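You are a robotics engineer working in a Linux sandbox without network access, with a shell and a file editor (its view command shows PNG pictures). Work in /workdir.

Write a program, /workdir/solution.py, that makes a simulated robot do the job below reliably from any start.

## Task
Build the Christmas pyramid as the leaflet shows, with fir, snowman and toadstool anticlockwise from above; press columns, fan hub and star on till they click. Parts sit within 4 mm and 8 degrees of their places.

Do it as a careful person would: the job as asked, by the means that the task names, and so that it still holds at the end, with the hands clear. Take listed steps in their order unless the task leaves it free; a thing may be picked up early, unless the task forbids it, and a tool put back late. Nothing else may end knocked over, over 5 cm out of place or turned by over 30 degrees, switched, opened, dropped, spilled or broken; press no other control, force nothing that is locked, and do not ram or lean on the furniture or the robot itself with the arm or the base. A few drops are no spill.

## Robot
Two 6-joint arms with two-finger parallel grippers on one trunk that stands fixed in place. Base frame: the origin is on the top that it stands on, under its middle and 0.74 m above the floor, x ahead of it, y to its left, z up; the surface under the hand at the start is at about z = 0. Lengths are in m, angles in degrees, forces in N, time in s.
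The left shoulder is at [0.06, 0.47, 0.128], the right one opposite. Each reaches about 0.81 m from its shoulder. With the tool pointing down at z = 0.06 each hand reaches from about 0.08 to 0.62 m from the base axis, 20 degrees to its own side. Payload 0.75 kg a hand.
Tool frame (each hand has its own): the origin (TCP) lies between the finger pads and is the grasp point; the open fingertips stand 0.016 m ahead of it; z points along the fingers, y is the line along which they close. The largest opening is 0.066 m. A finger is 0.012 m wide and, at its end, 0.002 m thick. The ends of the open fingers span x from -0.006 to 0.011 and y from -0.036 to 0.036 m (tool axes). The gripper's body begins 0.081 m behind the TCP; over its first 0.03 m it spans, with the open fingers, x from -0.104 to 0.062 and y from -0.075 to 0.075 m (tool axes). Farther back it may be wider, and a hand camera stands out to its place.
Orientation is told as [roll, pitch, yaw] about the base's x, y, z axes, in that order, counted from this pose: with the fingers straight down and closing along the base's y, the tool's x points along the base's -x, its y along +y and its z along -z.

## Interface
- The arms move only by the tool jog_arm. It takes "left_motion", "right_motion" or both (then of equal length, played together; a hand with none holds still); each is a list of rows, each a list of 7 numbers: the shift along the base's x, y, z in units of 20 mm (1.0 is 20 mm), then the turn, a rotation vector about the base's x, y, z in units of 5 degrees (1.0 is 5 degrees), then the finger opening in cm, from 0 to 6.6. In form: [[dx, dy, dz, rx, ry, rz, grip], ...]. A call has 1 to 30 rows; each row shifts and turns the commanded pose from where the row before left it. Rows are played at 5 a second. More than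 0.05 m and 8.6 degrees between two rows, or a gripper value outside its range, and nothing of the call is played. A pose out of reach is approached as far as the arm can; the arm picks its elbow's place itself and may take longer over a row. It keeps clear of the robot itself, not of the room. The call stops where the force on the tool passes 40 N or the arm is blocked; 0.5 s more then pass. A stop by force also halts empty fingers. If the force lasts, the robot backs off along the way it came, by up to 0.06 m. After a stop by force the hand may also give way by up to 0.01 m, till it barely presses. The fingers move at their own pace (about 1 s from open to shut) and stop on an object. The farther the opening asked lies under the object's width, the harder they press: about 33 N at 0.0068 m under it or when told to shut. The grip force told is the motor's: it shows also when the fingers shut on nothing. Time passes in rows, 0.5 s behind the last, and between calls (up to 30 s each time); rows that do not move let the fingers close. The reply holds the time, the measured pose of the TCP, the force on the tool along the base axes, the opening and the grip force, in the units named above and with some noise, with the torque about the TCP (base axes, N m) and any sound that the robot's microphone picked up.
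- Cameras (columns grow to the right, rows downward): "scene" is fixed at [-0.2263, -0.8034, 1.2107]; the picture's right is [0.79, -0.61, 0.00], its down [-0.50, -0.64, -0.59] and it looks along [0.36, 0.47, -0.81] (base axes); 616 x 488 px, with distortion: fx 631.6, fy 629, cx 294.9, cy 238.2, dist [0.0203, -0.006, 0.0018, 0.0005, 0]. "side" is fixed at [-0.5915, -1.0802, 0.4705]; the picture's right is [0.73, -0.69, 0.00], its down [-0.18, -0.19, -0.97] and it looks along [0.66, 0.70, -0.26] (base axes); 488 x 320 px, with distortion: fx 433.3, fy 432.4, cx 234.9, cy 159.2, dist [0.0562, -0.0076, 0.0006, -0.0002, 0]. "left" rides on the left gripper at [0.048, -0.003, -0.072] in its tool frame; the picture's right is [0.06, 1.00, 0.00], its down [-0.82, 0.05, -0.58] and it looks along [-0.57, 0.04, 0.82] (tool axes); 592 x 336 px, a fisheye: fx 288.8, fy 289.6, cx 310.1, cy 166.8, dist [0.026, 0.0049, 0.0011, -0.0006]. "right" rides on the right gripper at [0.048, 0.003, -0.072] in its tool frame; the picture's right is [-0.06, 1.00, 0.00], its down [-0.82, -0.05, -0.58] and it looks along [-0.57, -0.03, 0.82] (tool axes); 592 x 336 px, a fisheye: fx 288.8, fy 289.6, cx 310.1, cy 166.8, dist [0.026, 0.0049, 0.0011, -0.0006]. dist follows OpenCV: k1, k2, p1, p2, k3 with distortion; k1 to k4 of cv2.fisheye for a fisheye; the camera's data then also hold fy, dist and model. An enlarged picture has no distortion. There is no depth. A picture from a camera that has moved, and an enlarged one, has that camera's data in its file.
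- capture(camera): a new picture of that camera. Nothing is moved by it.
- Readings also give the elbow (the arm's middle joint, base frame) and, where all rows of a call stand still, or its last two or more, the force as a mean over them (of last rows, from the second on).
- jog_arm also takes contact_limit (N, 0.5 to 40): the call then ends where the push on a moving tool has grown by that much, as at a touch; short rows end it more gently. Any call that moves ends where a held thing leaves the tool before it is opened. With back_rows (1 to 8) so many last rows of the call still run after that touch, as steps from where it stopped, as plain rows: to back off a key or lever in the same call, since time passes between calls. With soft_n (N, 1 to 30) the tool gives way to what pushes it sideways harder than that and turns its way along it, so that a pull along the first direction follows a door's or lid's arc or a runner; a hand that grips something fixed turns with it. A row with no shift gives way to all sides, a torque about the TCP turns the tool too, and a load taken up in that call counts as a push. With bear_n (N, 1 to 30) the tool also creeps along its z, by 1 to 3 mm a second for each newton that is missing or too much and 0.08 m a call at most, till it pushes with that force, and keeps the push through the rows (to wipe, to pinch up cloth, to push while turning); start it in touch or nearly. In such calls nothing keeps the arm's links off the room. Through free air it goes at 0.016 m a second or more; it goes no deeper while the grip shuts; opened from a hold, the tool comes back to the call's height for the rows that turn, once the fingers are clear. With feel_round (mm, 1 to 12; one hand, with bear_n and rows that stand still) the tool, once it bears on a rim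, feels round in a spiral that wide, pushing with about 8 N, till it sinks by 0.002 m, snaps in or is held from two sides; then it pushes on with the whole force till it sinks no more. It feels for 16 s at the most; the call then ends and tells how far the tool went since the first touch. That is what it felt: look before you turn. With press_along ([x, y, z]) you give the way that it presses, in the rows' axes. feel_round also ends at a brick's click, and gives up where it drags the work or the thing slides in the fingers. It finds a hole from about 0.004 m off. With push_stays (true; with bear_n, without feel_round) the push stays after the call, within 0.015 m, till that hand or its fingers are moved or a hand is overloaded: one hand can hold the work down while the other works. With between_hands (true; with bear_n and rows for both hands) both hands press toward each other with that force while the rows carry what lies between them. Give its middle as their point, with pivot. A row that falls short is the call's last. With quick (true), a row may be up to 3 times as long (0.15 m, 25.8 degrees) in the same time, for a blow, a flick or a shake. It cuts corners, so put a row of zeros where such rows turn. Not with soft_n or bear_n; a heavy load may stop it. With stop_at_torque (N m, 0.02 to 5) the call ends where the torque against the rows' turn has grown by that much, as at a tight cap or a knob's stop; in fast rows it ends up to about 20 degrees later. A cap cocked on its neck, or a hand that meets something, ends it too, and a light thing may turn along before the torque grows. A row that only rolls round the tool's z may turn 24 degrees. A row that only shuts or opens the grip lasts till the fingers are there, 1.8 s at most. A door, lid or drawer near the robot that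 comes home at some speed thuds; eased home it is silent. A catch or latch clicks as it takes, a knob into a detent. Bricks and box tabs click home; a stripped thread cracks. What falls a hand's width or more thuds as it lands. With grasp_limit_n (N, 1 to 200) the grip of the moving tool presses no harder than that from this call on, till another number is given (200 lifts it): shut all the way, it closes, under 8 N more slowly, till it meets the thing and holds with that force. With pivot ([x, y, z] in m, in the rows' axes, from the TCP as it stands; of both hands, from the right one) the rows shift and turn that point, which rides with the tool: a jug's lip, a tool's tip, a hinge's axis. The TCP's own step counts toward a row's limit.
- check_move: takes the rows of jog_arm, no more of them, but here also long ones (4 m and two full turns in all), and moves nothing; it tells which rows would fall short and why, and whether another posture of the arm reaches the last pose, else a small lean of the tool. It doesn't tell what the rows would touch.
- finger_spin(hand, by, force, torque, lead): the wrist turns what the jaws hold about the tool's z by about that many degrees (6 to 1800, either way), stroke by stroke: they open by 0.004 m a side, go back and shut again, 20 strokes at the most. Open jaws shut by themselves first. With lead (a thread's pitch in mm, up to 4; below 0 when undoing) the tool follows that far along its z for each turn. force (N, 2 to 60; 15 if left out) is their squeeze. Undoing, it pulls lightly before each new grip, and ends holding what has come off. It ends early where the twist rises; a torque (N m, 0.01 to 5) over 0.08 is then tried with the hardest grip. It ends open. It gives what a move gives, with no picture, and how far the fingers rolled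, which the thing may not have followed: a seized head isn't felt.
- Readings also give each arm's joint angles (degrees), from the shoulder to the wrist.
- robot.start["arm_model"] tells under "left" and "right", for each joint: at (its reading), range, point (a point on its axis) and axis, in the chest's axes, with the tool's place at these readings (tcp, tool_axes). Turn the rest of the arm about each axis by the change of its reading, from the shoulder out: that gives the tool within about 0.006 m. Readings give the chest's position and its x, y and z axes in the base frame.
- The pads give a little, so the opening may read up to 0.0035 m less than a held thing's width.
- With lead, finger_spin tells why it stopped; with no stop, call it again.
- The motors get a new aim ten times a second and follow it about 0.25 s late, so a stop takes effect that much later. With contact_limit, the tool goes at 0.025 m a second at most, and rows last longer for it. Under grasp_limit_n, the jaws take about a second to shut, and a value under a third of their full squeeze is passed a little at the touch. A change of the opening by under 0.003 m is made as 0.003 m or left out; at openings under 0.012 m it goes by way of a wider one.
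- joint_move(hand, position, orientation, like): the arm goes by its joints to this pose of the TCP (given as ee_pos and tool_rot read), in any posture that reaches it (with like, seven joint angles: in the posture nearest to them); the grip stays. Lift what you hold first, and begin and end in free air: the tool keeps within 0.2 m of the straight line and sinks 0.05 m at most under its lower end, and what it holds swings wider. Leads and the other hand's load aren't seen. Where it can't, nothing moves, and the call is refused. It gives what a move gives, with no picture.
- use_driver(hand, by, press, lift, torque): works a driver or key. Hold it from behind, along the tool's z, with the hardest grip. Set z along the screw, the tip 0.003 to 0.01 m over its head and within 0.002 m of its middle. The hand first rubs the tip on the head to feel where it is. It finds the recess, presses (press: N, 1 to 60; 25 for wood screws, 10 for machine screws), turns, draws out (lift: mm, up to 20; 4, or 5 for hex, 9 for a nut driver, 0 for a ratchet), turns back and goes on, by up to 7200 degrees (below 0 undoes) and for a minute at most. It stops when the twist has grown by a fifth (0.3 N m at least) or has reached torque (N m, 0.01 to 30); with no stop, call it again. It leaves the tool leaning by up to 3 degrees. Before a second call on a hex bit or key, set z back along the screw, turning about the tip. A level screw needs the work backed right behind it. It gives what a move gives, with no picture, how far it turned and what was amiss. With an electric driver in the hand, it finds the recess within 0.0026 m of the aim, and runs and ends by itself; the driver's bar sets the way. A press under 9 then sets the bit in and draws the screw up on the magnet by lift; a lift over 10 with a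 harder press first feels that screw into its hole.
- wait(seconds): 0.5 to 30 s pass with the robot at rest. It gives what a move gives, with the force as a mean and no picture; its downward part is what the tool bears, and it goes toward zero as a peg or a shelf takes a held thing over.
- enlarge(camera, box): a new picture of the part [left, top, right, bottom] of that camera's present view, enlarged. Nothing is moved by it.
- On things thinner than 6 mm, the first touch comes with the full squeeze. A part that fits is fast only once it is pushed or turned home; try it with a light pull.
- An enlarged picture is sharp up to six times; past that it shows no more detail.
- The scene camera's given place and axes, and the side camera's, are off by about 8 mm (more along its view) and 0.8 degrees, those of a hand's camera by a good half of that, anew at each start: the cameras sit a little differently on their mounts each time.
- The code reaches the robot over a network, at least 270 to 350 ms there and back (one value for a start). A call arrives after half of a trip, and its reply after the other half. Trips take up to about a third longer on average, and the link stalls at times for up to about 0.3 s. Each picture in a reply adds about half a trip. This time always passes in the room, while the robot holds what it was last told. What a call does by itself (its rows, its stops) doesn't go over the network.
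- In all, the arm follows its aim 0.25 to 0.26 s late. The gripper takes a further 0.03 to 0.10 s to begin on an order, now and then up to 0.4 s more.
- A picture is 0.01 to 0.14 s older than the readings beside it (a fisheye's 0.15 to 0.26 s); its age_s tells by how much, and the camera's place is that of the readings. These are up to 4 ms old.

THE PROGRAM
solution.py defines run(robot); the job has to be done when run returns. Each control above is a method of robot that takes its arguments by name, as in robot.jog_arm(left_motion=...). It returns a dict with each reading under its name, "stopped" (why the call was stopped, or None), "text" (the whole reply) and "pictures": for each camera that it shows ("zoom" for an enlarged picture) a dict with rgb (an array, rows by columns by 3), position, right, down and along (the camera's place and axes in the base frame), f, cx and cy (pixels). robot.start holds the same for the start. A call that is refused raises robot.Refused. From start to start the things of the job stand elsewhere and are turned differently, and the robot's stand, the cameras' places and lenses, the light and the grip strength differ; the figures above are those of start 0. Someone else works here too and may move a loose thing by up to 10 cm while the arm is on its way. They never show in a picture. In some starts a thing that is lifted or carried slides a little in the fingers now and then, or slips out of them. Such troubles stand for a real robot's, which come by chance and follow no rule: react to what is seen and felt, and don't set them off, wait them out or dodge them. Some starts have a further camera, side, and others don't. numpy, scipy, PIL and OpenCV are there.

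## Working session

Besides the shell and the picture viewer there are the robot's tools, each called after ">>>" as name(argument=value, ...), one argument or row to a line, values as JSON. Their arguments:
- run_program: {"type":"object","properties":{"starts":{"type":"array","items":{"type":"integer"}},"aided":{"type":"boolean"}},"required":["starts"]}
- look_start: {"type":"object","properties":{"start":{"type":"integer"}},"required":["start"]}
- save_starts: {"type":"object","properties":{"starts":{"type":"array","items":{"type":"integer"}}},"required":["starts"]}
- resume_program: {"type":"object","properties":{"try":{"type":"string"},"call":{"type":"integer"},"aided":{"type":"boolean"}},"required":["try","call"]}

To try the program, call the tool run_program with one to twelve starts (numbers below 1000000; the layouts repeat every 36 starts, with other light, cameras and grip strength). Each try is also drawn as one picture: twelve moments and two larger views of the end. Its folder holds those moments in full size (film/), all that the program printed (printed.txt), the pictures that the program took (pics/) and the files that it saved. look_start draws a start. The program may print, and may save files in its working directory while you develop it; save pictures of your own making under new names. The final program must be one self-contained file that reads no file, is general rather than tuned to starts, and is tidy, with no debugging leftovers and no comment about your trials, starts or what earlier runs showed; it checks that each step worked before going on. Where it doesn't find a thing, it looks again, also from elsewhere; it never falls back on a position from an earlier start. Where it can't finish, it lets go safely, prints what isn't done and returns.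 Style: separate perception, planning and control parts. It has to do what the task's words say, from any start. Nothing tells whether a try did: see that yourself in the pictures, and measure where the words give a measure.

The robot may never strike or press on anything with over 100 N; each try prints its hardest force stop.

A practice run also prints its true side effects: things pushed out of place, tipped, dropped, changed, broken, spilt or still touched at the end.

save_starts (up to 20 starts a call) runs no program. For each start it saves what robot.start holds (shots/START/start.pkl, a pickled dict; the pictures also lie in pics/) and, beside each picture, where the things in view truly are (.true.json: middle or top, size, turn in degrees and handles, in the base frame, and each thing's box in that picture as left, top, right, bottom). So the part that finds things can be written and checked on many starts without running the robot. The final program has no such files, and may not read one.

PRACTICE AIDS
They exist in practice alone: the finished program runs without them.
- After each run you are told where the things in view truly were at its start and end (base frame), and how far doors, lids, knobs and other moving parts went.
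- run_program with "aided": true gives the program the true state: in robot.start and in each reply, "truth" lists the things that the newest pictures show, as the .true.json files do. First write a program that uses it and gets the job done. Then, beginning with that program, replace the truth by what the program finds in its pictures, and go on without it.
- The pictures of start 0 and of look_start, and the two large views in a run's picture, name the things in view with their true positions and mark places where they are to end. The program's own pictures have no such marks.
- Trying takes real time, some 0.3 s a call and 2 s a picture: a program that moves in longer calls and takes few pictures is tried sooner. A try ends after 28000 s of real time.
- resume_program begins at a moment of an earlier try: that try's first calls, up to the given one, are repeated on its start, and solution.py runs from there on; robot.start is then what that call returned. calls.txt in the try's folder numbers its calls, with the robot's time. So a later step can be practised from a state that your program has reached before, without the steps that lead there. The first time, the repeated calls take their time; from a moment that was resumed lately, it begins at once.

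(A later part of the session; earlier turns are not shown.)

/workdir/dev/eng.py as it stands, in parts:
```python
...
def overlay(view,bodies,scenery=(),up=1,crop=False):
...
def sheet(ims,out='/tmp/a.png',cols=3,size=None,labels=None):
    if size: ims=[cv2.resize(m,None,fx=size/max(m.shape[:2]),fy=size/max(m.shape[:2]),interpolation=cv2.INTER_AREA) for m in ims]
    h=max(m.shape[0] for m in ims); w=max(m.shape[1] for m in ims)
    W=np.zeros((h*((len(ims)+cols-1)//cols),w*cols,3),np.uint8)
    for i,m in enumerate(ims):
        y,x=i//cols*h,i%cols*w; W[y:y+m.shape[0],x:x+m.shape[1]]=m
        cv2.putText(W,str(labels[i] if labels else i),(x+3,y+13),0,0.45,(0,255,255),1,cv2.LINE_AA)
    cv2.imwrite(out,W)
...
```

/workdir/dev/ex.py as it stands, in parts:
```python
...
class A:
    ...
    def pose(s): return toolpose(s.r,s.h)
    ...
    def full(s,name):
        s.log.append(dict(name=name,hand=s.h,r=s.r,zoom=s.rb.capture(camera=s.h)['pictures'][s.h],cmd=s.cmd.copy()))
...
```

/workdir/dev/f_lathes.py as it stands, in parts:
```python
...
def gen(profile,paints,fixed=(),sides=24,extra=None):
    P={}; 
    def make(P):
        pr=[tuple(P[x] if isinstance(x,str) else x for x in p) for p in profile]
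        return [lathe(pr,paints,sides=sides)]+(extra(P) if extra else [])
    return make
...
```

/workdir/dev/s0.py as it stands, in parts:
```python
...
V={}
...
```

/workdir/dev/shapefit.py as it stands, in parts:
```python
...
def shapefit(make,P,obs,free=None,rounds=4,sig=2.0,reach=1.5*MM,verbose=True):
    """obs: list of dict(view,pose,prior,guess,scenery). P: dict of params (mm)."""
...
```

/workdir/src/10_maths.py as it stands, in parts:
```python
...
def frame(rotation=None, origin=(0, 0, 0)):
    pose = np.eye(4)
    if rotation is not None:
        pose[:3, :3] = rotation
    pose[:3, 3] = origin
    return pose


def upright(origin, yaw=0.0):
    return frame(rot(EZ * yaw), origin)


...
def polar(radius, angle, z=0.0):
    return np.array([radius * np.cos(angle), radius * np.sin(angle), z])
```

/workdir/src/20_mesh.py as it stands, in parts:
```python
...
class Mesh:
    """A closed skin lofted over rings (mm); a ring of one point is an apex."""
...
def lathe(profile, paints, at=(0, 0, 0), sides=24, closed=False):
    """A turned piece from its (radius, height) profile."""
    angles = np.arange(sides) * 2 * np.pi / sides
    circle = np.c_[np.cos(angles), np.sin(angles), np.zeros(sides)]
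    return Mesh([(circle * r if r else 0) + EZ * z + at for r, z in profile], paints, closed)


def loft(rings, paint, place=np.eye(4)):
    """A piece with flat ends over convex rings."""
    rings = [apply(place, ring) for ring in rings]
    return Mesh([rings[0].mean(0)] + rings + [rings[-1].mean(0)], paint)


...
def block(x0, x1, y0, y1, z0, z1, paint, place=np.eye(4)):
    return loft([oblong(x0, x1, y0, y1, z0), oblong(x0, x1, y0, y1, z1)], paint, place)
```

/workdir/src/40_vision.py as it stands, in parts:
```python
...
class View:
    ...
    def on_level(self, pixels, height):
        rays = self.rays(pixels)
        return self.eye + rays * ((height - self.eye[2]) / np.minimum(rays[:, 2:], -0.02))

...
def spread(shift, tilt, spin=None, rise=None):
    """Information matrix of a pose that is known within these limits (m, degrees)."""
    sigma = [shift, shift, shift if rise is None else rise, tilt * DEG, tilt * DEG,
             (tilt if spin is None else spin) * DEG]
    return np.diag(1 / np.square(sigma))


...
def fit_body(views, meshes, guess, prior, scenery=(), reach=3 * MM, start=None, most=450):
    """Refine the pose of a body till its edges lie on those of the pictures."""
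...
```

View /tmp/a.png

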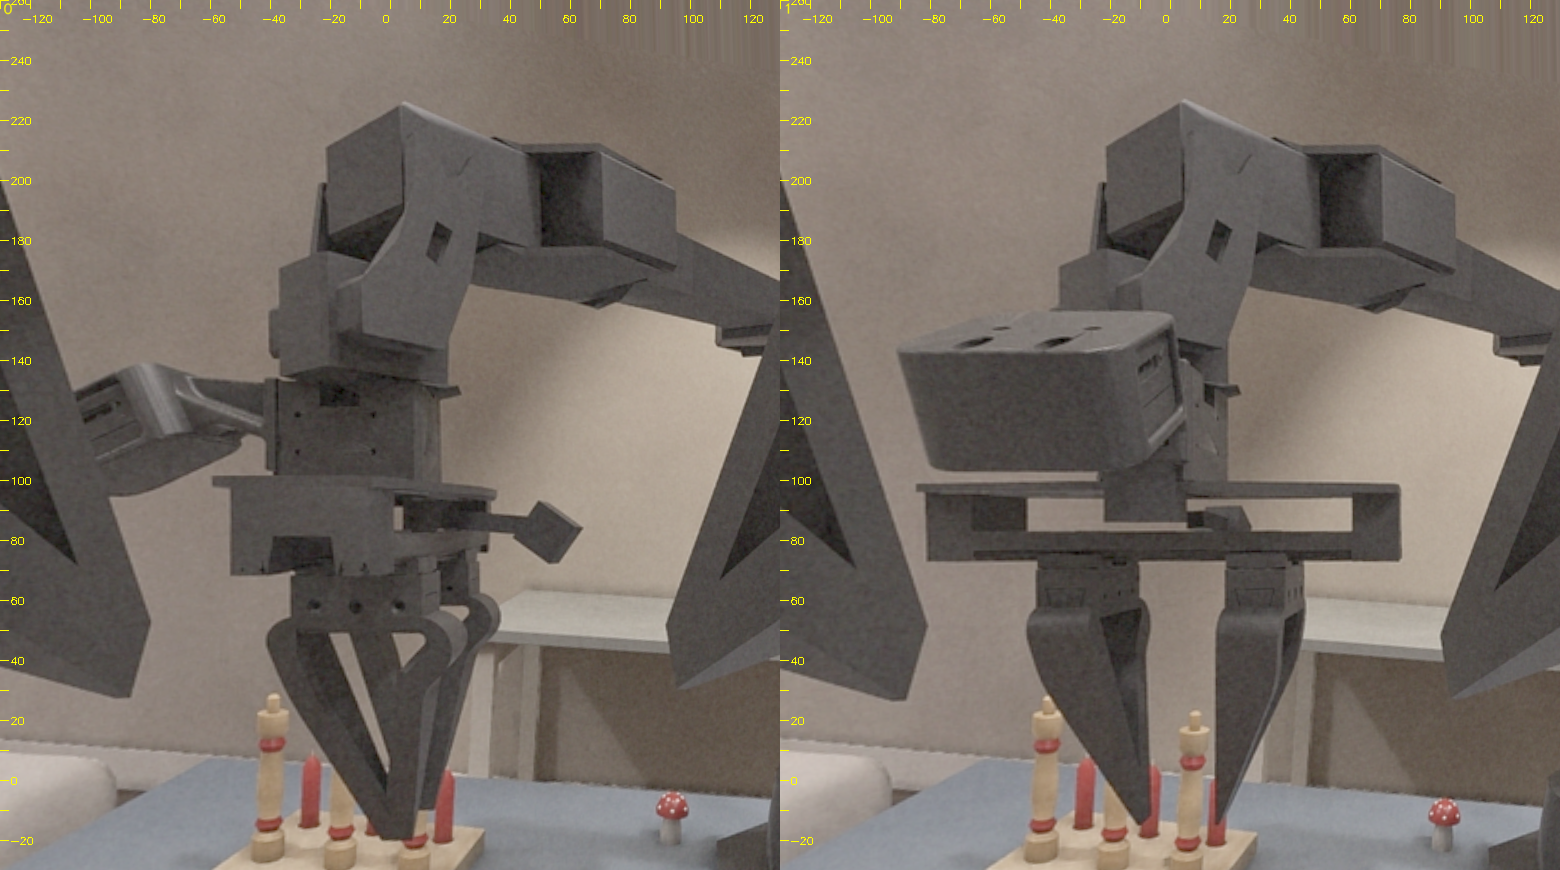

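```bash
cd /workdir/dev; cat > f_rest.py <<'E'
from s0 import *
from f_lathes import gen
out=[]
def run(name,make,P,groups,free=None,rounds=6,reach=1.5*MM,sig=1.5):
    obs=[]
    for views,G,prior,scen in groups:
        vs=[V[n] for n in views]; ms=make(P); f=fit_body(vs,ms,G,prior,scen,reach=5*MM); f=fit_body(vs,ms,G,prior,scen,reach=2*MM,start=f.pose)
        print(name,round(f.quality,2),f.pose[:3,3]*1e3,Rotation.from_matrix(f.pose[:3,:3]).as_euler('xyz',degrees=True))
        obs+=[dict(view=v,pose=f.pose,guess=f.pose,prior=spread(.7*MM,0.5,1),scenery=scen,grp=len(obs)) for v in vs]
    for it in range(3):
        P=shapefit(make,P,obs,rounds=rounds//2,sig=sig,reach=reach*0.7**it,free=free,verbose=it==2)
        for g,(views,G,prior,scen) in zip(sorted({o['grp'] for o in obs}),groups):
            oo=[o for o in obs if o['grp']==g]; f=fit_body([o['view'] for o in oo],make(P),G,prior,scen,reach=1.5*MM,start=oo[0]['pose'])
            for o in oo: o['guess']=f.pose
            if it==2: print('   ',round(f.quality,2),f.pose[:3,3]*1e3,Rotation.from_matrix(f.pose[:3,:3]).as_euler('xyz',degrees=True))
    for o in obs: out.append(overlay(o['view'],[(make(P),o['pose'])],o['scenery'],crop=370))
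    return P
flat=spread(5*MM,0.1,15,0.1*MM)
def hub(P):
    g=type('P',(),P)
    return [lathe([(0,0),(g.R,0),(g.R,g.hc),(g.Rt,g.h),(0,g.h)],RED,sides=40),lathe([(0,g.h),(g.r,g.h),(g.r,g.ph-1),(g.r-1,g.ph),(0,g.ph)],WOOD,sides=16)]+[block(g.a,g.b,-g.w,g.w,g.h-1,g.h+.02,WOOD,upright((0,0,0),k*60*DEG)) for k in range(6)]
def yoke(P):
    g=type('P',(),P); ring=lambda i,o,at:lathe([(i,0),(o,0),(o,g.h),(i,g.h)],[GREEN]*3+[GREEN],at=at,closed=True)
    return [ring(g.ci,g.co,(0,0,0))]+[ring(g.ei,g.eo,polar(g.L,k*120*DEG)) for k in range(3)]+[block(10,g.L-8,-g.w,g.w,g.z0,g.z1,GREEN,upright((0,0,0),k*120*DEG)) for k in range(3)]
def turn(P):
    g=type('P',(),P)
    return [lathe([(0,0),(g.R,0),(g.R,g.dc),(g.Rw,g.d),(0,g.d)],[RED,RED,RED,WHITE],sides=48),lathe([(0,g.d),(g.r0,g.d),(g.r0,g.z0),(g.r1,g.z1),(g.r1,g.z2),(g.r2,g.z3),(g.s,g.z3),(g.s,133.5),(1.7,135),(0,135)],[WOOD]*6+[STEEL]*3)]+[lathe([(0,g.d),(g.g,g.d),(g.g,g.gh-1),(g.g-.9,g.gh),(0,g.gh)],WOOD,at=polar(g.gR,k*120*DEG),sides=12) for k in range(3)]
def star(P):
    g=type('P',(),P); a=np.arange(10)*36*DEG; r=np.where(np.arange(10)%2,g.ri,g.ro)
    ring=lambda y:np.c_[r*np.sin(a),np.full(10,y),g.c+r*np.cos(a)]
    return [lathe([(0,12),(g.i,12),(g.i,1),(g.ic,0),(g.R,0),(g.R,g.z0),(g.n,g.z1),(g.n2,g.z2),(0,g.z2)],[HOLLOW]*2+[GOLD]*6),Mesh([[0,-g.T,g.c],ring(-g.t),ring(g.t),[0,g.T,g.c]],GOLD)]
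def vane(P):
    g=type('P',(),P); half=[(g.x0,g.w0),(g.x1,g.w1),(g.x2,g.w2),(g.x3,g.w3),(g.x4,g.w4)]; pts=half+[(g.x5,0)]+[(x,-w) for x,w in half[::-1]]
    return [block(g.b0,g.b1,-g.bw,g.bw,0,g.bh,WOOD),block(-g.pa,g.pa,-g.pw,g.pw,-g.pl,0,WOOD),loft([[(x,y,z) for x,y in pts] for z in(-g.t,g.t)],WOOD,frame(rot(EX*g.roll*DEG),[0,0,g.bz]))]
if __name__=='__main__':
  w=sys.argv[1]
  if w=='a':
    run('hub',hub,dict(R=28,hc=21,Rt=27,h=22,r=3.5,ph=33,a=13,b=25.3,w=5.1),[(['hub5','hub8',13,14],upright([.191,.153,0],0),flat,())])
    run('yoke',yoke,dict(h=11,ci=3.9,co=14.3,ei=4.4,eo=11.5,L=68.5,w=7,z0=0.5,z1=10.5),[(['yoke5','yoke8','col5'],upright([.357,-.257,0],-4*DEG),flat,())])
    run('turn',turn,dict(R=51.5,dc=6,Rw=50.7,d=7,r0=8.75,z0=24,r1=6.45,z1=30.3,z2=92.5,r2=3.9,z3=97,s=3,g=3,gh=16,gR=34.5),[(['turn5','turntable8','snowman8'],upright([.136,-.142,0],50*DEG),flat,())])
    run('toad',gen([(0,0),('s',0),('s','z0'),('r0','z0'),('r1','z1'),('r2','z2'),('r3','z3'),(0,'h')],[WHITE]*2+[RED]*5),dict(s=8.5,z0=24,r0=14,r1=13.5,z1=29,r2=10.5,z2=36,r3=5,z3=40,h=41),[([19,20,21,'toad5'],upright([.2,-.526,0]),flat,())])
    run('fir',gen([(0,0),('t',0),('t','z0'),('r0','z0'),('n0','z1'),('r1','z1'),('n1','z2'),('r2','z2'),(1,'h'),(0,'h')],[HOLLOW]*2+[GREEN]*7),dict(t=8.4,z0=14,r0=13.8,n0=6.5,z1=28,r1=10.8,n1=5,z2=41,r2=8,h=55),[([22,23,'turn5'],upright([.082,-.054,0]),flat,())])
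  if w=='b':
    Pv=dict(x0=27,w0=10,x1=70,w1=21.5,x2=77,w2=21.5,x3=83,w3=17,x4=88,w4=9,x5=90,b0=-5,b1=35,bw=5,bh=12,pa=5,pw=4,pl=13,t=1.5,roll=-40,bz=6)
    blk=[([block(330,398,180,370,0,23.5,PALE)],np.eye(4))]
    for roll in(-40,40):
        Pv['roll']=roll; print(roll,fit_body([V[n] for n in(0,1,2,3)],vane(Pv),upright([.385,.34,.024]),spread(3*MM,2),blk,reach=4*MM).quality)
    Pv['roll']=float(sys.argv[2]); lie=lambda c,y:frame(rot(EZ*y*DEG)@rot(-EX*Pv['roll']*DEG),c)@frame(None,[-.0425,0,-.004])
    run('vane',vane,Pv,[([0,1,2,3,'vane_r5'],upright([.385,.34,.024]),spread(3*MM,2),blk),([4,5,6,7,'vane15'],lie([.267,.268,.008],153),spread(3*MM,5),()),(['vane25'],lie([.237,.387,.008],-71),spread(3*MM,5),())],rounds=8)
    G=frame(rot(EZ*12*DEG)@rot(EY*97*DEG)@rot(EZ*90*DEG),[.300,.124,.0095])
    run('star',star,dict(i=3.7,ic=4.7,R=9.9,z0=15,n=5.5,z1=21,n2=3.5,z2=29,c=34,ro=18.5,ri=7.5,t=2,T=5),[([8,9,10,11,12,'star5'],G,spread(3*MM,8),())],rounds=8)
  sheet(out,'/tmp/%s.png'%w,cols=5)
E
python f_rest.py a & python f_rest.py b -40; wait
```

```text
hub 0.6 [192.486 149.97   -0.889] [-0.642 -0.261  0.727]
q [0.76 0.77 0.8  0.87]
R=28.65, hc=19.86, Rt=27.71, h=21.00, r=3.50, ph=30.77, a=12.91, b=25.68, w=5.20
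    0.78 [192.759 149.713  -0.248] [ 0.006 -0.107  0.793]
yoke 0.65 [ 356.4   -256.969   -0.469] [ 0.185  0.116 -3.858]
q [0.66 0.7  0.74 0.79]
h=10.55(?0.2), ci=3.83, co=14.27, ei=4.45, eo=11.58, L=68.68(?0.2), w=6.60, z0=-0.22(?0.3), z1=10.07(?0.2)
    0.69 [ 356.553 -256.813   -0.5  ] [ 0.066  0.184 -3.746]
turn 0.77 [ 136.507 -141.848   -0.347] [ 0.281 -0.588 50.116]
q [0.77 0.79 0.81 0.85]
R=51.66, dc=5.99(?0.6), Rw=51.17, d=7.60, r0=8.87, z0=23.26(?0.7), r1=6.47, z1=28.59(?1.2), z2=92.92(?0.5), r2=3.87(?0.2), z3=97.34(?0.2), s=3.00, g=2.89, gh=17.62(?0.2), gR=33.99
    0.78 [ 136.548 -141.753   -0.834] [ 0.097 -0.185 50.218]
toad 0.39 [ 199.459 -525.688    0.162] [ 0.092  0.138 11.198]
q [0.52 0.56 0.6  0.74]
s=9.00, z0=24.78, r0=13.91, r1=14.00, z1=28.40(?0.2), r2=10.52, z2=36.82, r3=3.28(?0.9), z3=41.18(?0.5), h=41.00(?1.5)
    0.46 [ 199.587 -525.7     -0.599] [-0.077  0.029 12.657]
fir 0.63 [ 83.158 -54.066   0.363] [ 0.079  0.013 -1.558]
q [0.89 0.89 0.89 0.93]
t=8.83, z0=12.85, r0=13.87, n0=6.27(?0.2), z1=26.76, r1=10.88, n1=4.38, z2=39.65, r2=7.88, h=54.52(?0.2)
    0.69 [ 82.549 -53.611   0.454] [ 0.116 -0.014  6.108]
-40 0.2220312872805872
40 0.3671760058874395
vane 0.23 [386.138 339.136  24.963] [0.689 2.63  0.024]
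vane 0.34 [304.265 243.903  15.435] [ 32.256  12.275 154.017]
vane 0.24 [224.507 427.45    4.84 ] [ 35.161   5.291 -64.283]
q [0.13 0.21 0.39 0.59]
x0=26.24(?0.2), w0=9.94, x1=71.84(?0.3), w1=22.12, x2=77.44(?0.3), w2=21.18, x3=81.77(?0.3), w3=18.02(?0.3), x4=88.31(?0.2), w4=7.74(?0.3), x5=89.85(?0.2), b0=-4.76, b1=33.55, bw=4.92, bh=13.51, pa=4.04(?0.2), pw=4.03(?0.3), pl=11.17(?0.6), t=1.26, roll=-40.72(?0.2), bz=7.16
    0.24 [386.973 339.584  25.113] [ 1.48   1.478 -0.111]
    0.4 [303.785 242.989  14.315] [ 33.003  11.934 153.722]
    0.26 [225.095 428.042   4.229] [ 35.177   4.656 -64.556]
star 0.25 [299.493 124.977   9.439] [97.744  3.746 97.603]
q [0.39 0.46 0.51 0.63]
i=3.73, ic=4.74, R=8.96, z0=16.60, n=4.58, z1=21.96(?0.2), n2=3.44(?0.3), z2=28.97(?1.5), c=33.76, ro=18.90, ri=8.78, t=2.28, T=5.27(?0.4)
    0.36 [299.844 124.893  10.361] [99.363  4.421 97.832]
```

View /tmp/a.png

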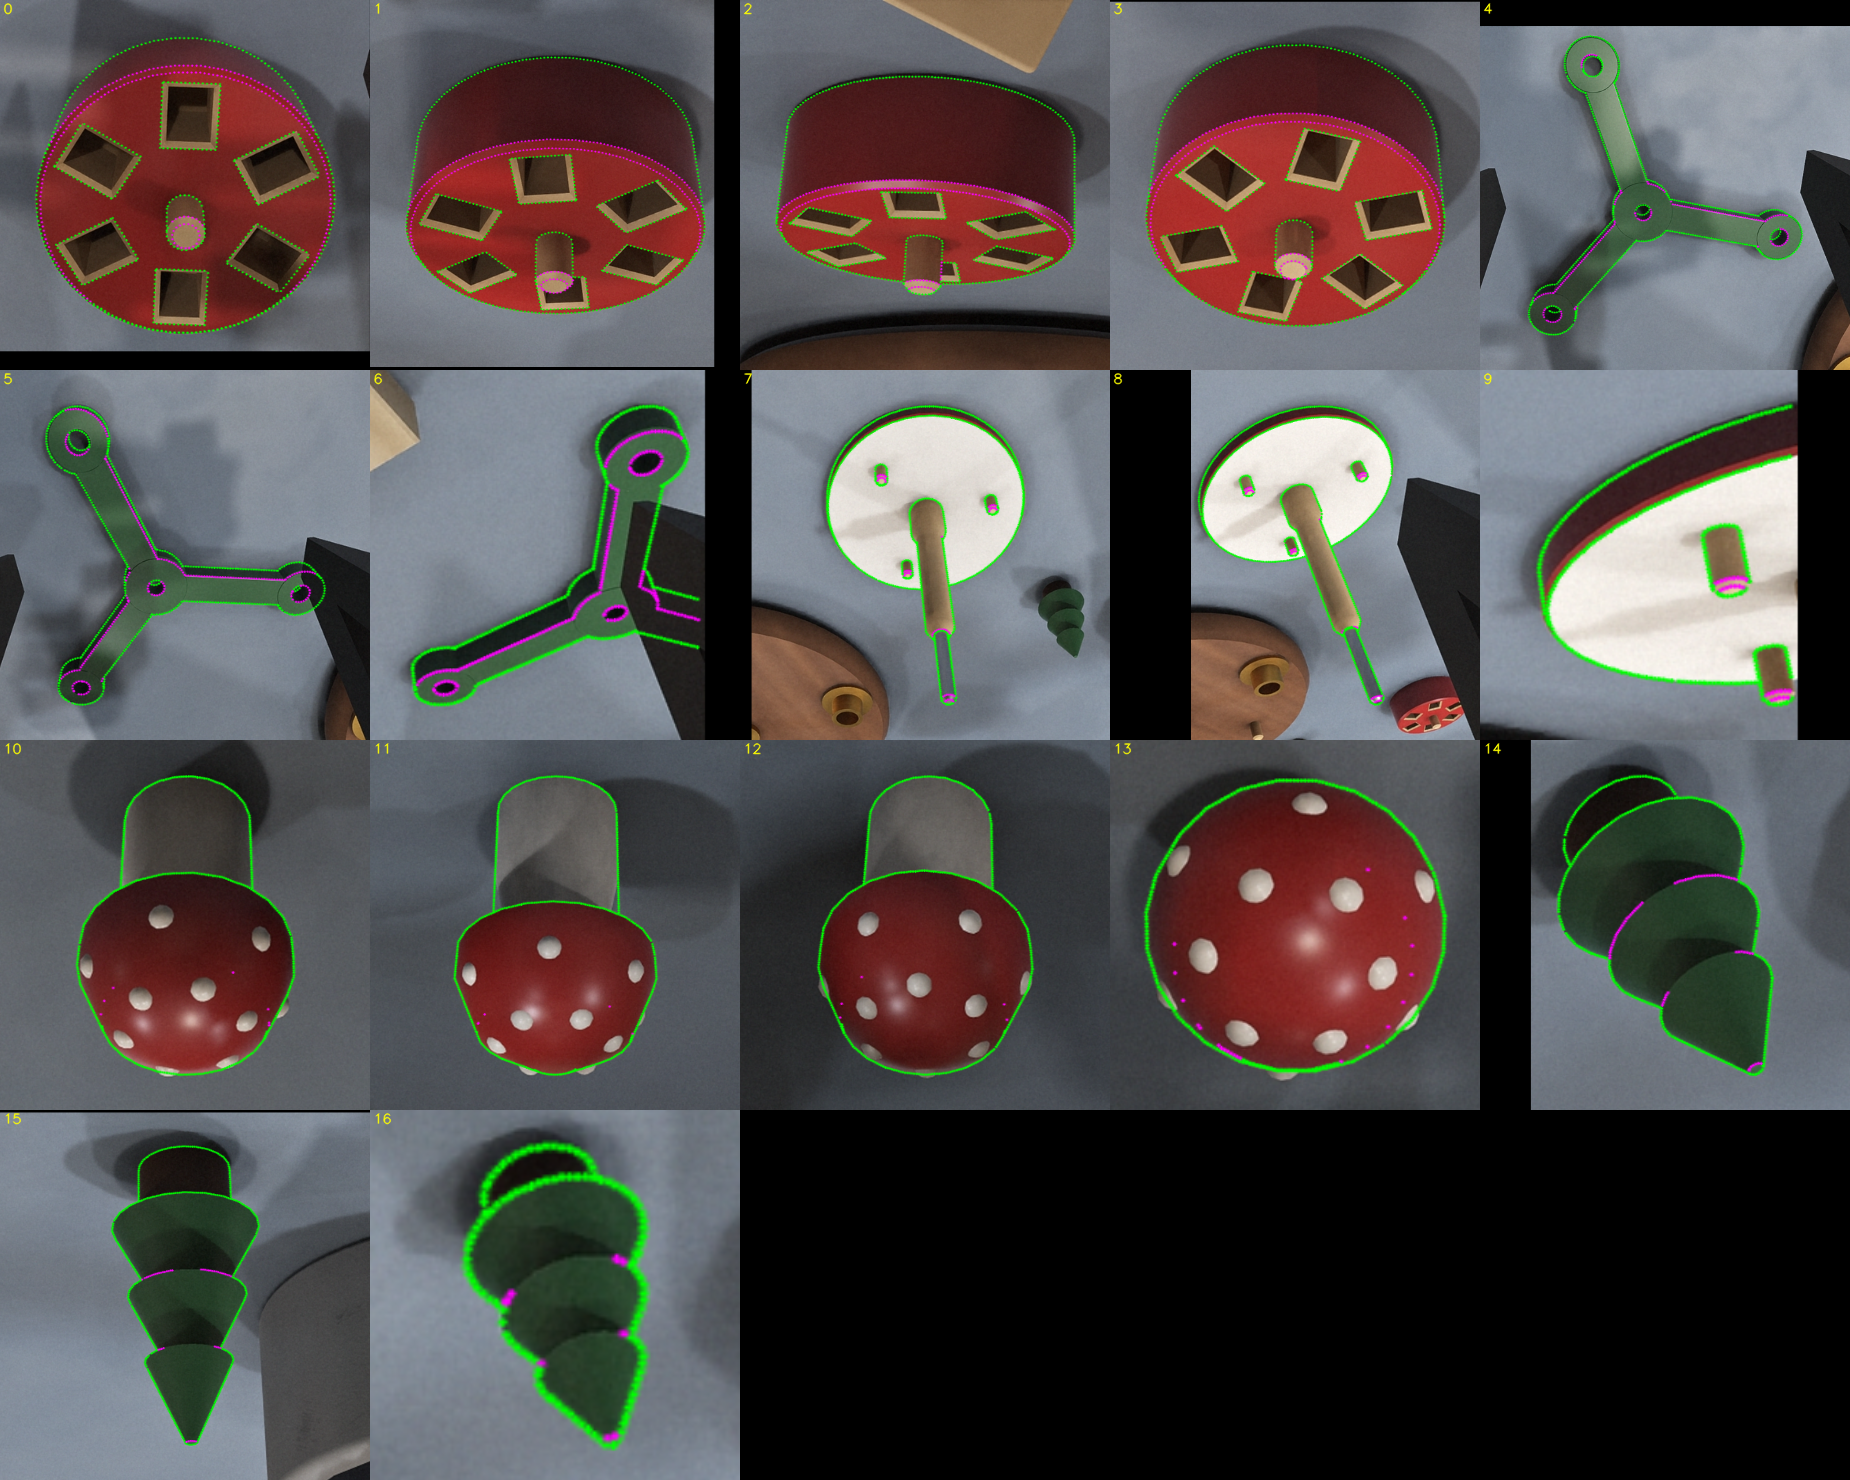

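View /tmp/b.png

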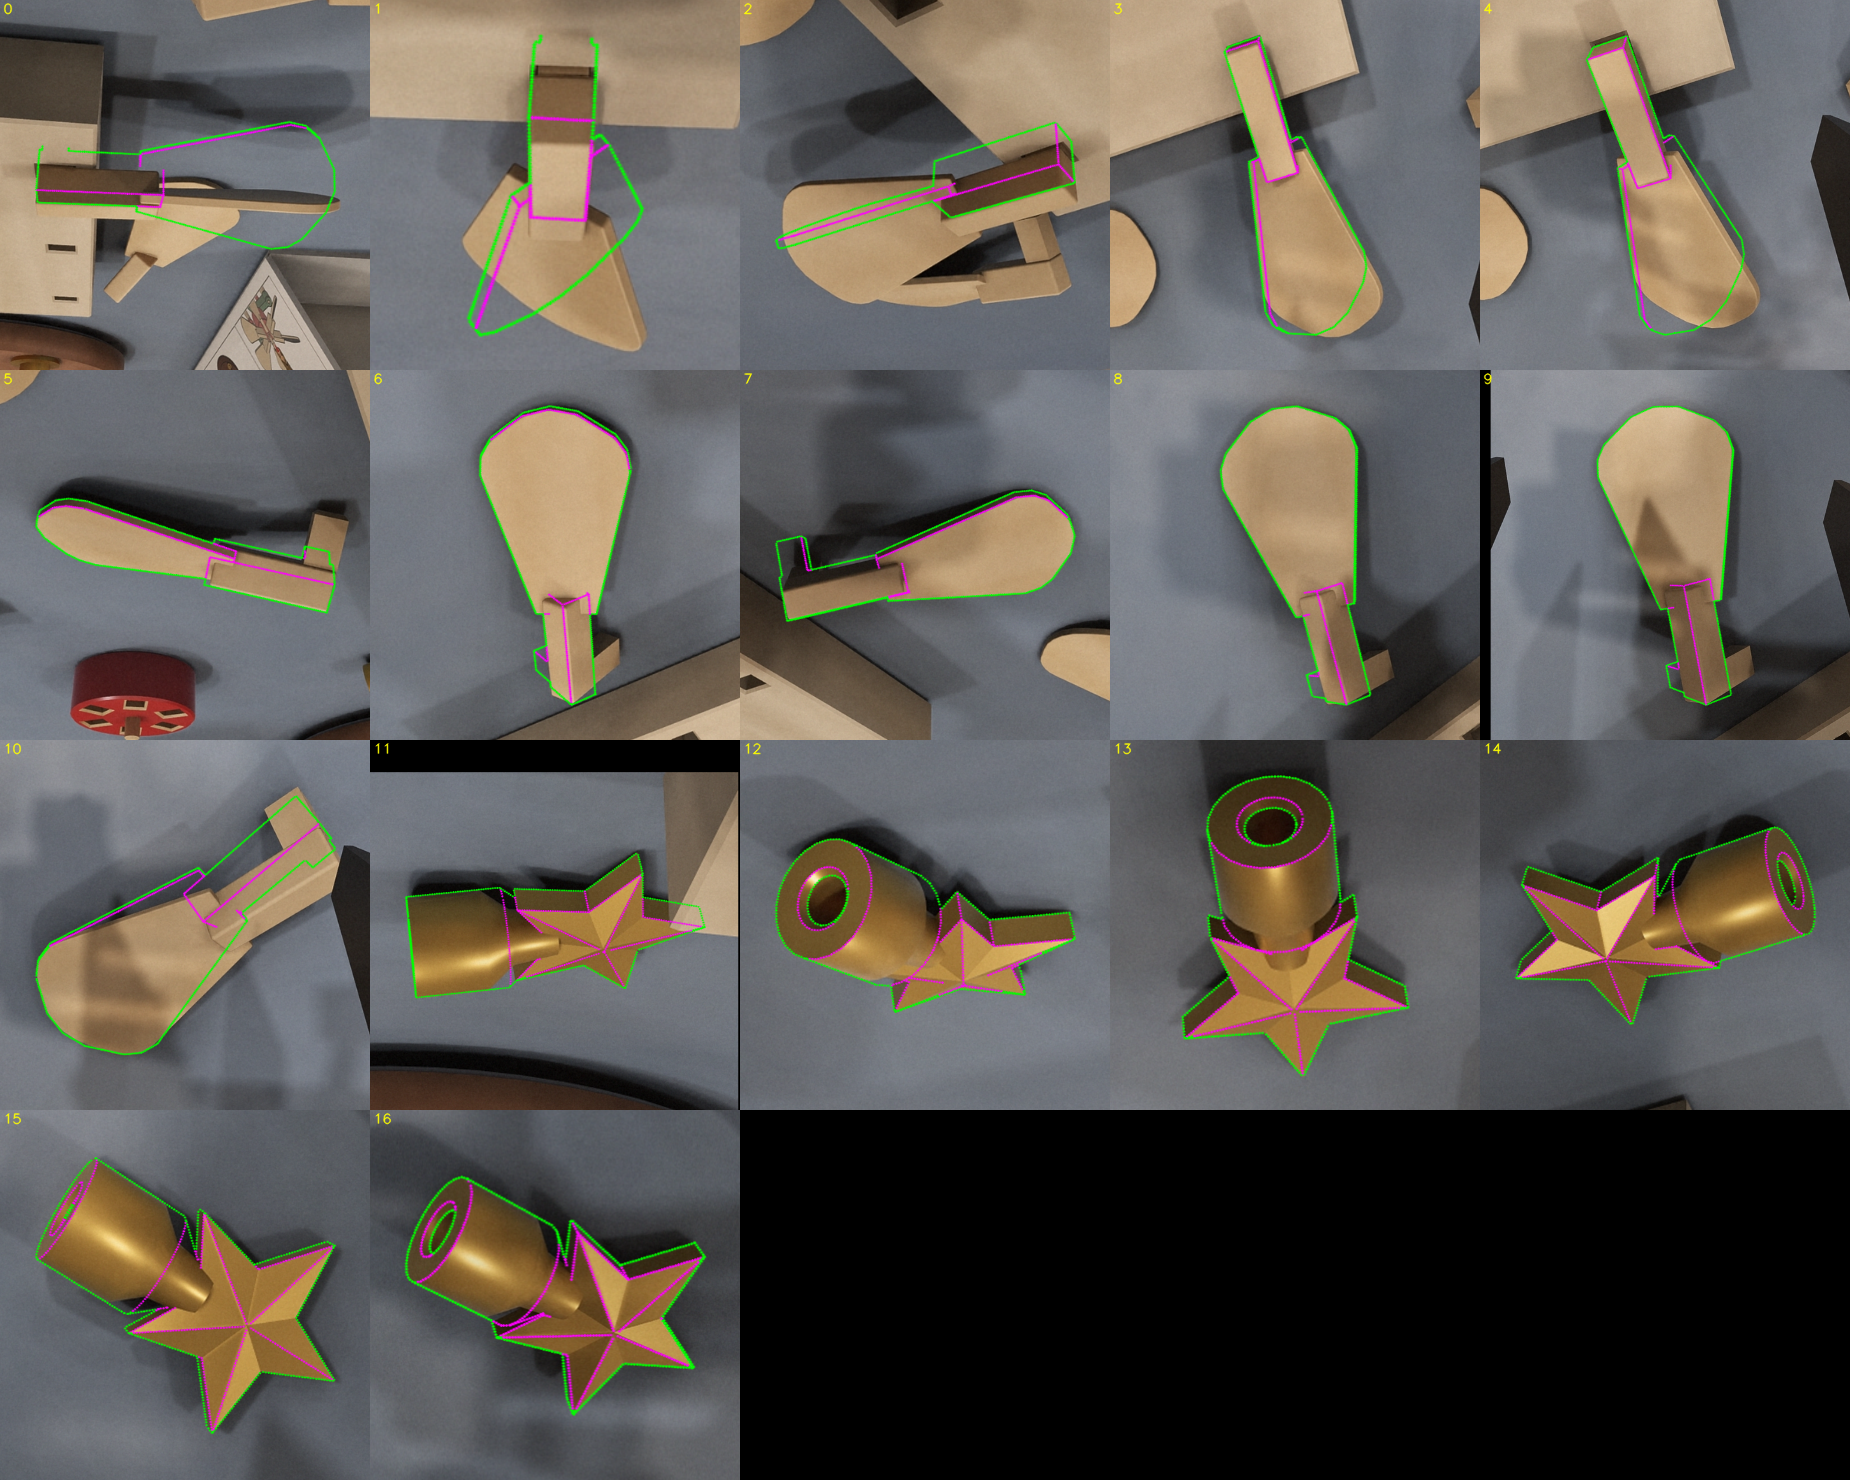

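```bash
cd /workdir/dev; sed -i 's/R=9.9,z0=15,n=5.5,z1=21,n2=3.5,z2=29,c=34,ro=18.5,ri=7.5,t=2,T=5/R=8.95,z0=13.5,n=4.8,z1=19.5,n2=3.4,z2=29,c=33.8,ro=18.9,ri=8.5,t=2.2,T=5.5/; s/rot(EZ\*12\*DEG)@rot(EY\*97\*DEG)@rot(EZ\*90\*DEG),\[.300,.124,.0095\]/Rotation.from_euler("xyz",[99.4,4.4,97.8],degrees=True).as_matrix(),[.2998,.1249,.0103]/' f_rest.py; python f_rest.py b 40
```

```text
-40 0.2220312872805872
40 0.3671760058874395
vane 0.4 [386.523 337.398  26.001] [-8.969 -2.415  1.501]
vane 0.38 [307.28  250.498  15.996] [-47.716  11.835 153.616]
vane 0.27 [220.809 425.79   11.047] [-47.212   8.333 -67.404]
q [0.23 0.43 0.5  0.77]
x0=26.01, w0=10.03, x1=71.10(?0.2), w1=22.08, x2=76.47(?0.3), w2=21.45, x3=81.08(?0.2), w3=18.49(?0.2), x4=87.99(?0.2), w4=7.66(?0.3), x5=89.47, b0=-5.07, b1=32.74, bw=5.09, bh=11.60, pa=5.29, pw=2.19, pl=15.80, t=1.21, roll=37.92(?0.2), bz=5.88
    0.42 [387.566 338.009  26.394] [-7.315 -2.12   1.048]
    0.44 [306.639 250.335  16.025] [-45.625  11.831 153.506]
    0.69 [225.556 426.06   15.393] [-45.527  11.736 -71.048]
star 0.35 [299.443 125.091  10.512] [99.226  4.94  97.71 ]
q [0.45 0.48 0.53 0.67]
i=3.73, ic=4.73, R=8.95, z0=13.15, n=5.10, z1=17.72, n2=3.53(?0.2), z2=29.02(?1.5), c=33.73, ro=18.88, ri=8.78, t=2.28, T=4.85
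    0.36 [300.286 124.614  10.173] [99.121  4.425 98.148]
```

View /tmp/b.png

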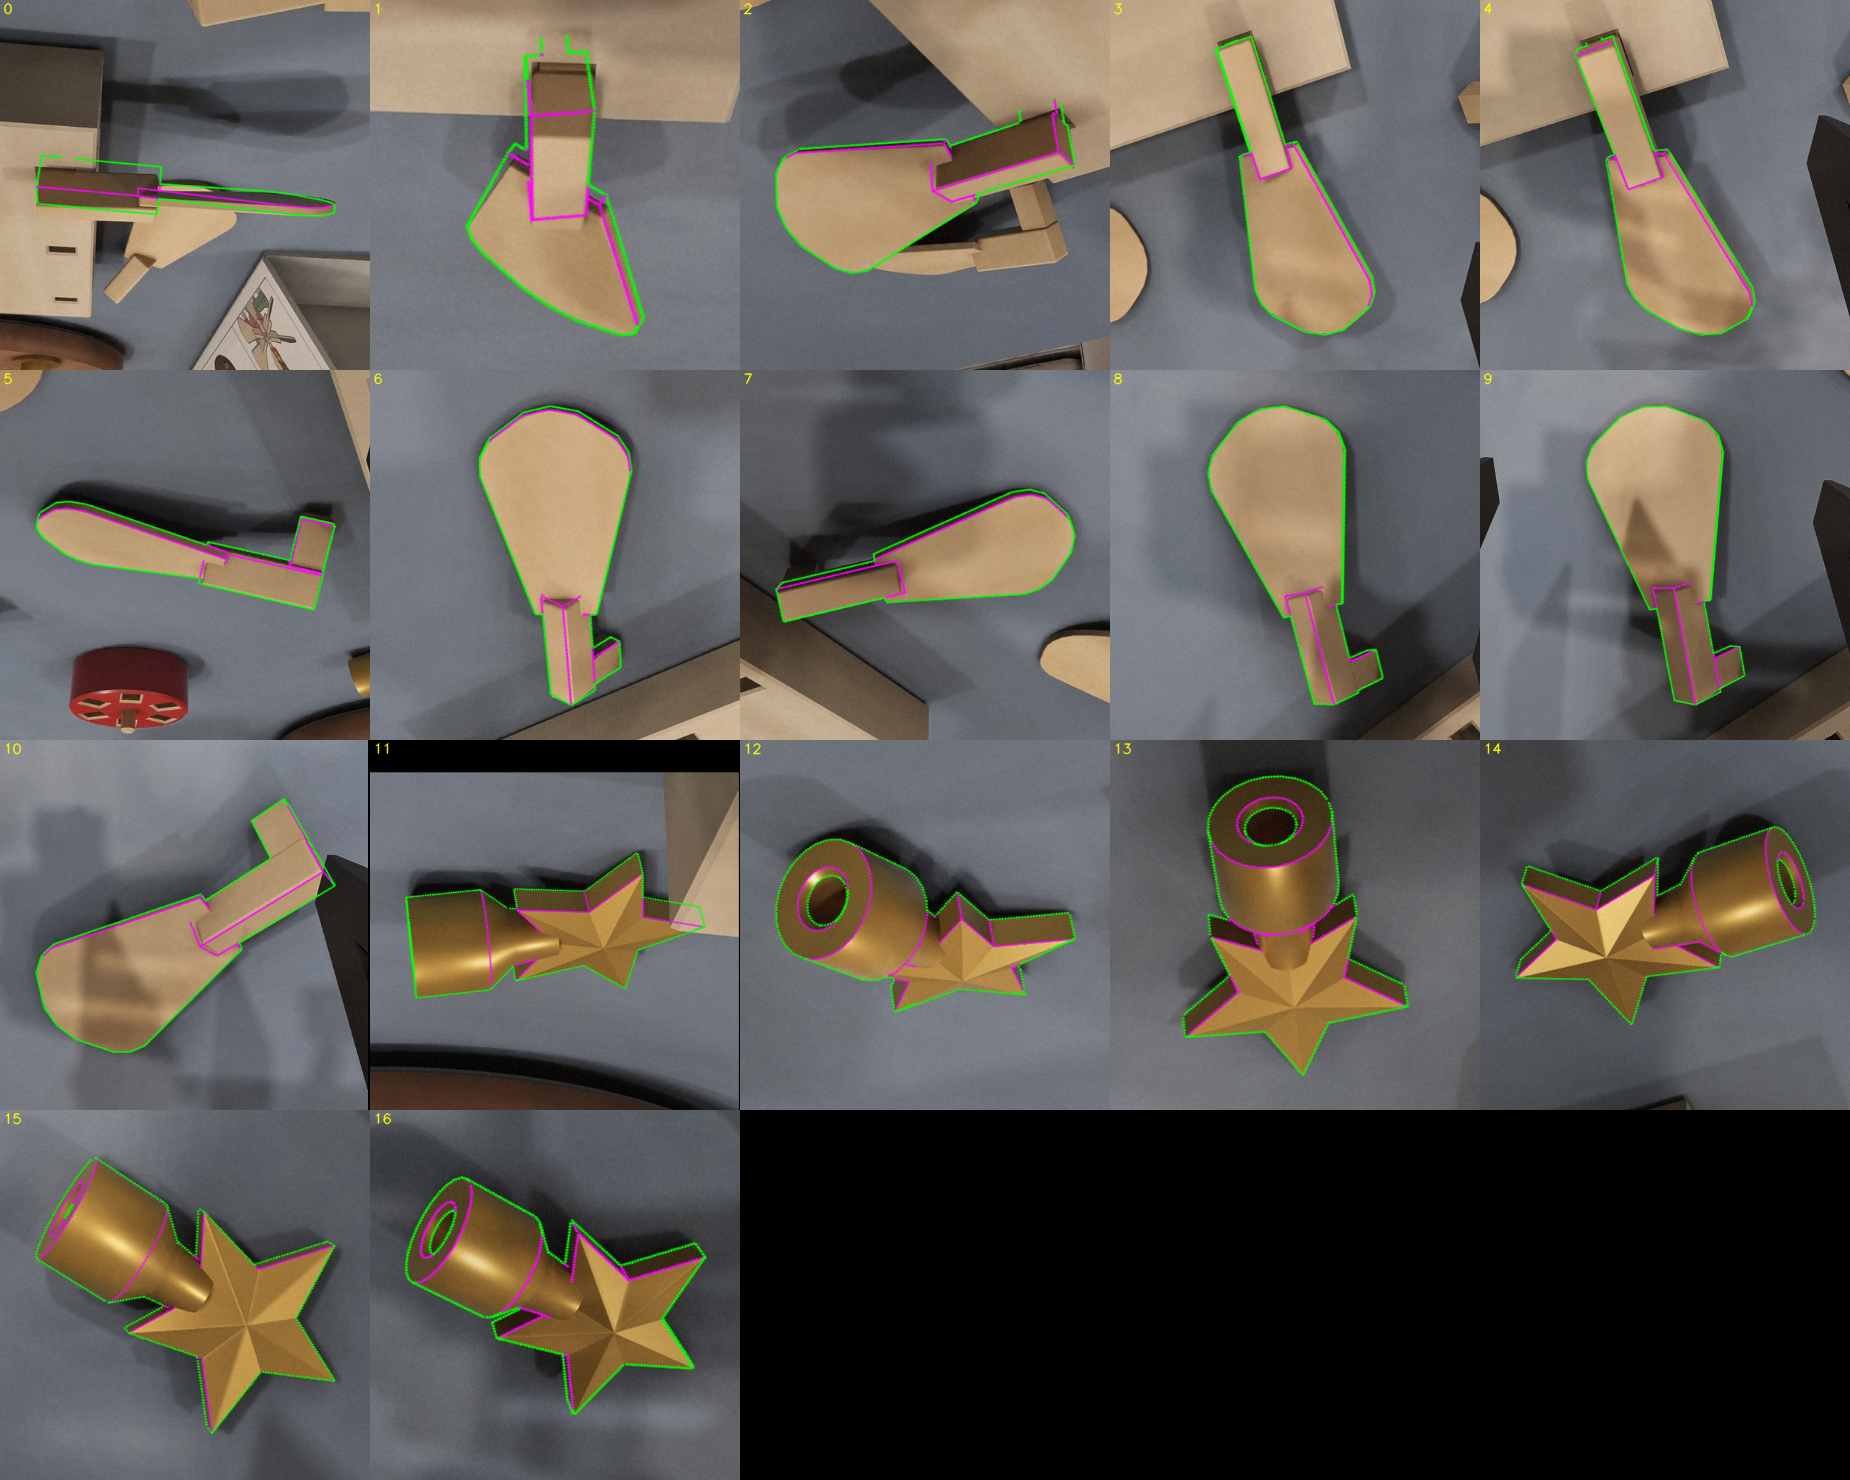

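```bash
cd /workdir/dev; cat > f_vane.py <<'E'
from f_rest import *
def vane(P):
    g=type('P',(),P); half=[(g.x0,g.w0),(g.x1,g.w1),(g.x2,g.w2),(g.x3,g.w3),(g.x4,g.w4)]; pts=half+[(g.x5,0)]+[(x,-w) for x,w in half[::-1]]
    sec=lambda x:[(x,y,z) for y,z in [(-g.bw+g.c,0),(g.bw-g.c,0),(g.bw,g.c),(g.bw,g.bh-g.c),(g.bw-g.c,g.bh),(-g.bw+g.c,g.bh),(-g.bw,g.bh-g.c),(-g.bw,g.c)]]
    return [loft([sec(g.b0),sec(g.b1)],WOOD),block(-g.pa,g.pa,-g.pw,g.pw,-g.pl,0,WOOD),loft([[(x,y,z) for x,y in pts] for z in(-g.t,g.t)],WOOD,frame(rot(EX*g.roll*DEG),[0,0,g.bz]))]
Pv=dict(x0=26,w0=10,x1=71,w1=22.1,x2=76.5,w2=21.4,x3=81,w3=18.5,x4=88,w4=7.7,x5=89.5,b0=-5,b1=32.7,bw=5,bh=11,c=.5,pa=5,pw=3.9,pl=15,t=1.2,roll=30,bz=5.5)
E=lambda a,p:frame(Rotation.from_euler('xyz',a,degrees=True).as_matrix(),np.array(p)*MM)
blk=[([block(330,398,180,370,0,27.5,PALE)],np.eye(4))]
run('vane',vane,Pv,[([0,1,2,3,'vane_r5'],E([0,2,0],[387,339,28.5]),spread(3*MM,1),blk),([4,5,6,7,'vane15'],E([-38.5,11.8,153.5],[306.6,250.3,16]),spread(3*MM,2),()),(['vane25'],E([-38.5,11.8,-71],[225.5,426,15.5]),spread(3*MM,2),())],rounds=8,sig=1)
def blockm(P): g=type('P',(),P); return [block(-g.a,g.a,-g.b,g.b,0,g.h,PALE)]
for n in (15,16): print(V[n].on_level(np.array({15:[[230,108],[252,176],[82,237]],16:[[612,210],[582,243],[420,82],[388,146]]}[n],float)*1.6-[(0,0),(592,0)][n-15],0.028))
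print(V[24].on_level(np.array([[97,85],[242,113],[203,296],[83,282]],float)*1.6,0.0185))
sheet(out,'/tmp/b.png',cols=4)
E
python f_vane.py
```

```text
vane 0.56 [387.138 339.964  31.718] [0.057 1.529 0.062]
vane 0.41 [306.047 249.131  16.464] [-37.846  12.443 153.059]
vane 0.6 [225.182 425.967  16.627] [-38.653  12.312 -70.158]
q [0.47 0.48 0.59 0.82]
x0=25.89, w0=9.95, x1=70.98(?0.2), w1=22.05, x2=76.68(?0.2), w2=21.20, x3=81.03(?0.2), w3=18.17(?0.2), x4=87.73(?0.2), w4=7.72(?0.3), x5=89.31, b0=-5.06, b1=31.44, bw=4.84, bh=12.08, c=0.01, pa=5.22, pw=4.18, pl=16.26, t=1.23, roll=29.24, bz=6.03
    0.62 [387.298 340.031  30.721] [0.869 1.116 0.09 ]
    0.46 [306.381 249.96   15.588] [-36.944  12.129 153.609]
    0.71 [225.992 426.277  14.508] [-36.377  11.538 -70.941]
[[0.329 0.371 0.028]
 [0.398 0.37  0.028]
 [0.4   0.172 0.028]]
[[0.338 0.369 0.028]
 [0.391 0.376 0.028]
 [0.334 0.176 0.028]
 [0.401 0.172 0.028]]
[[ 0.351 -0.48   0.019]
 [ 0.357 -0.372  0.019]
 [ 0.515 -0.382  0.019]
 [ 0.509 -0.489  0.019]]
```

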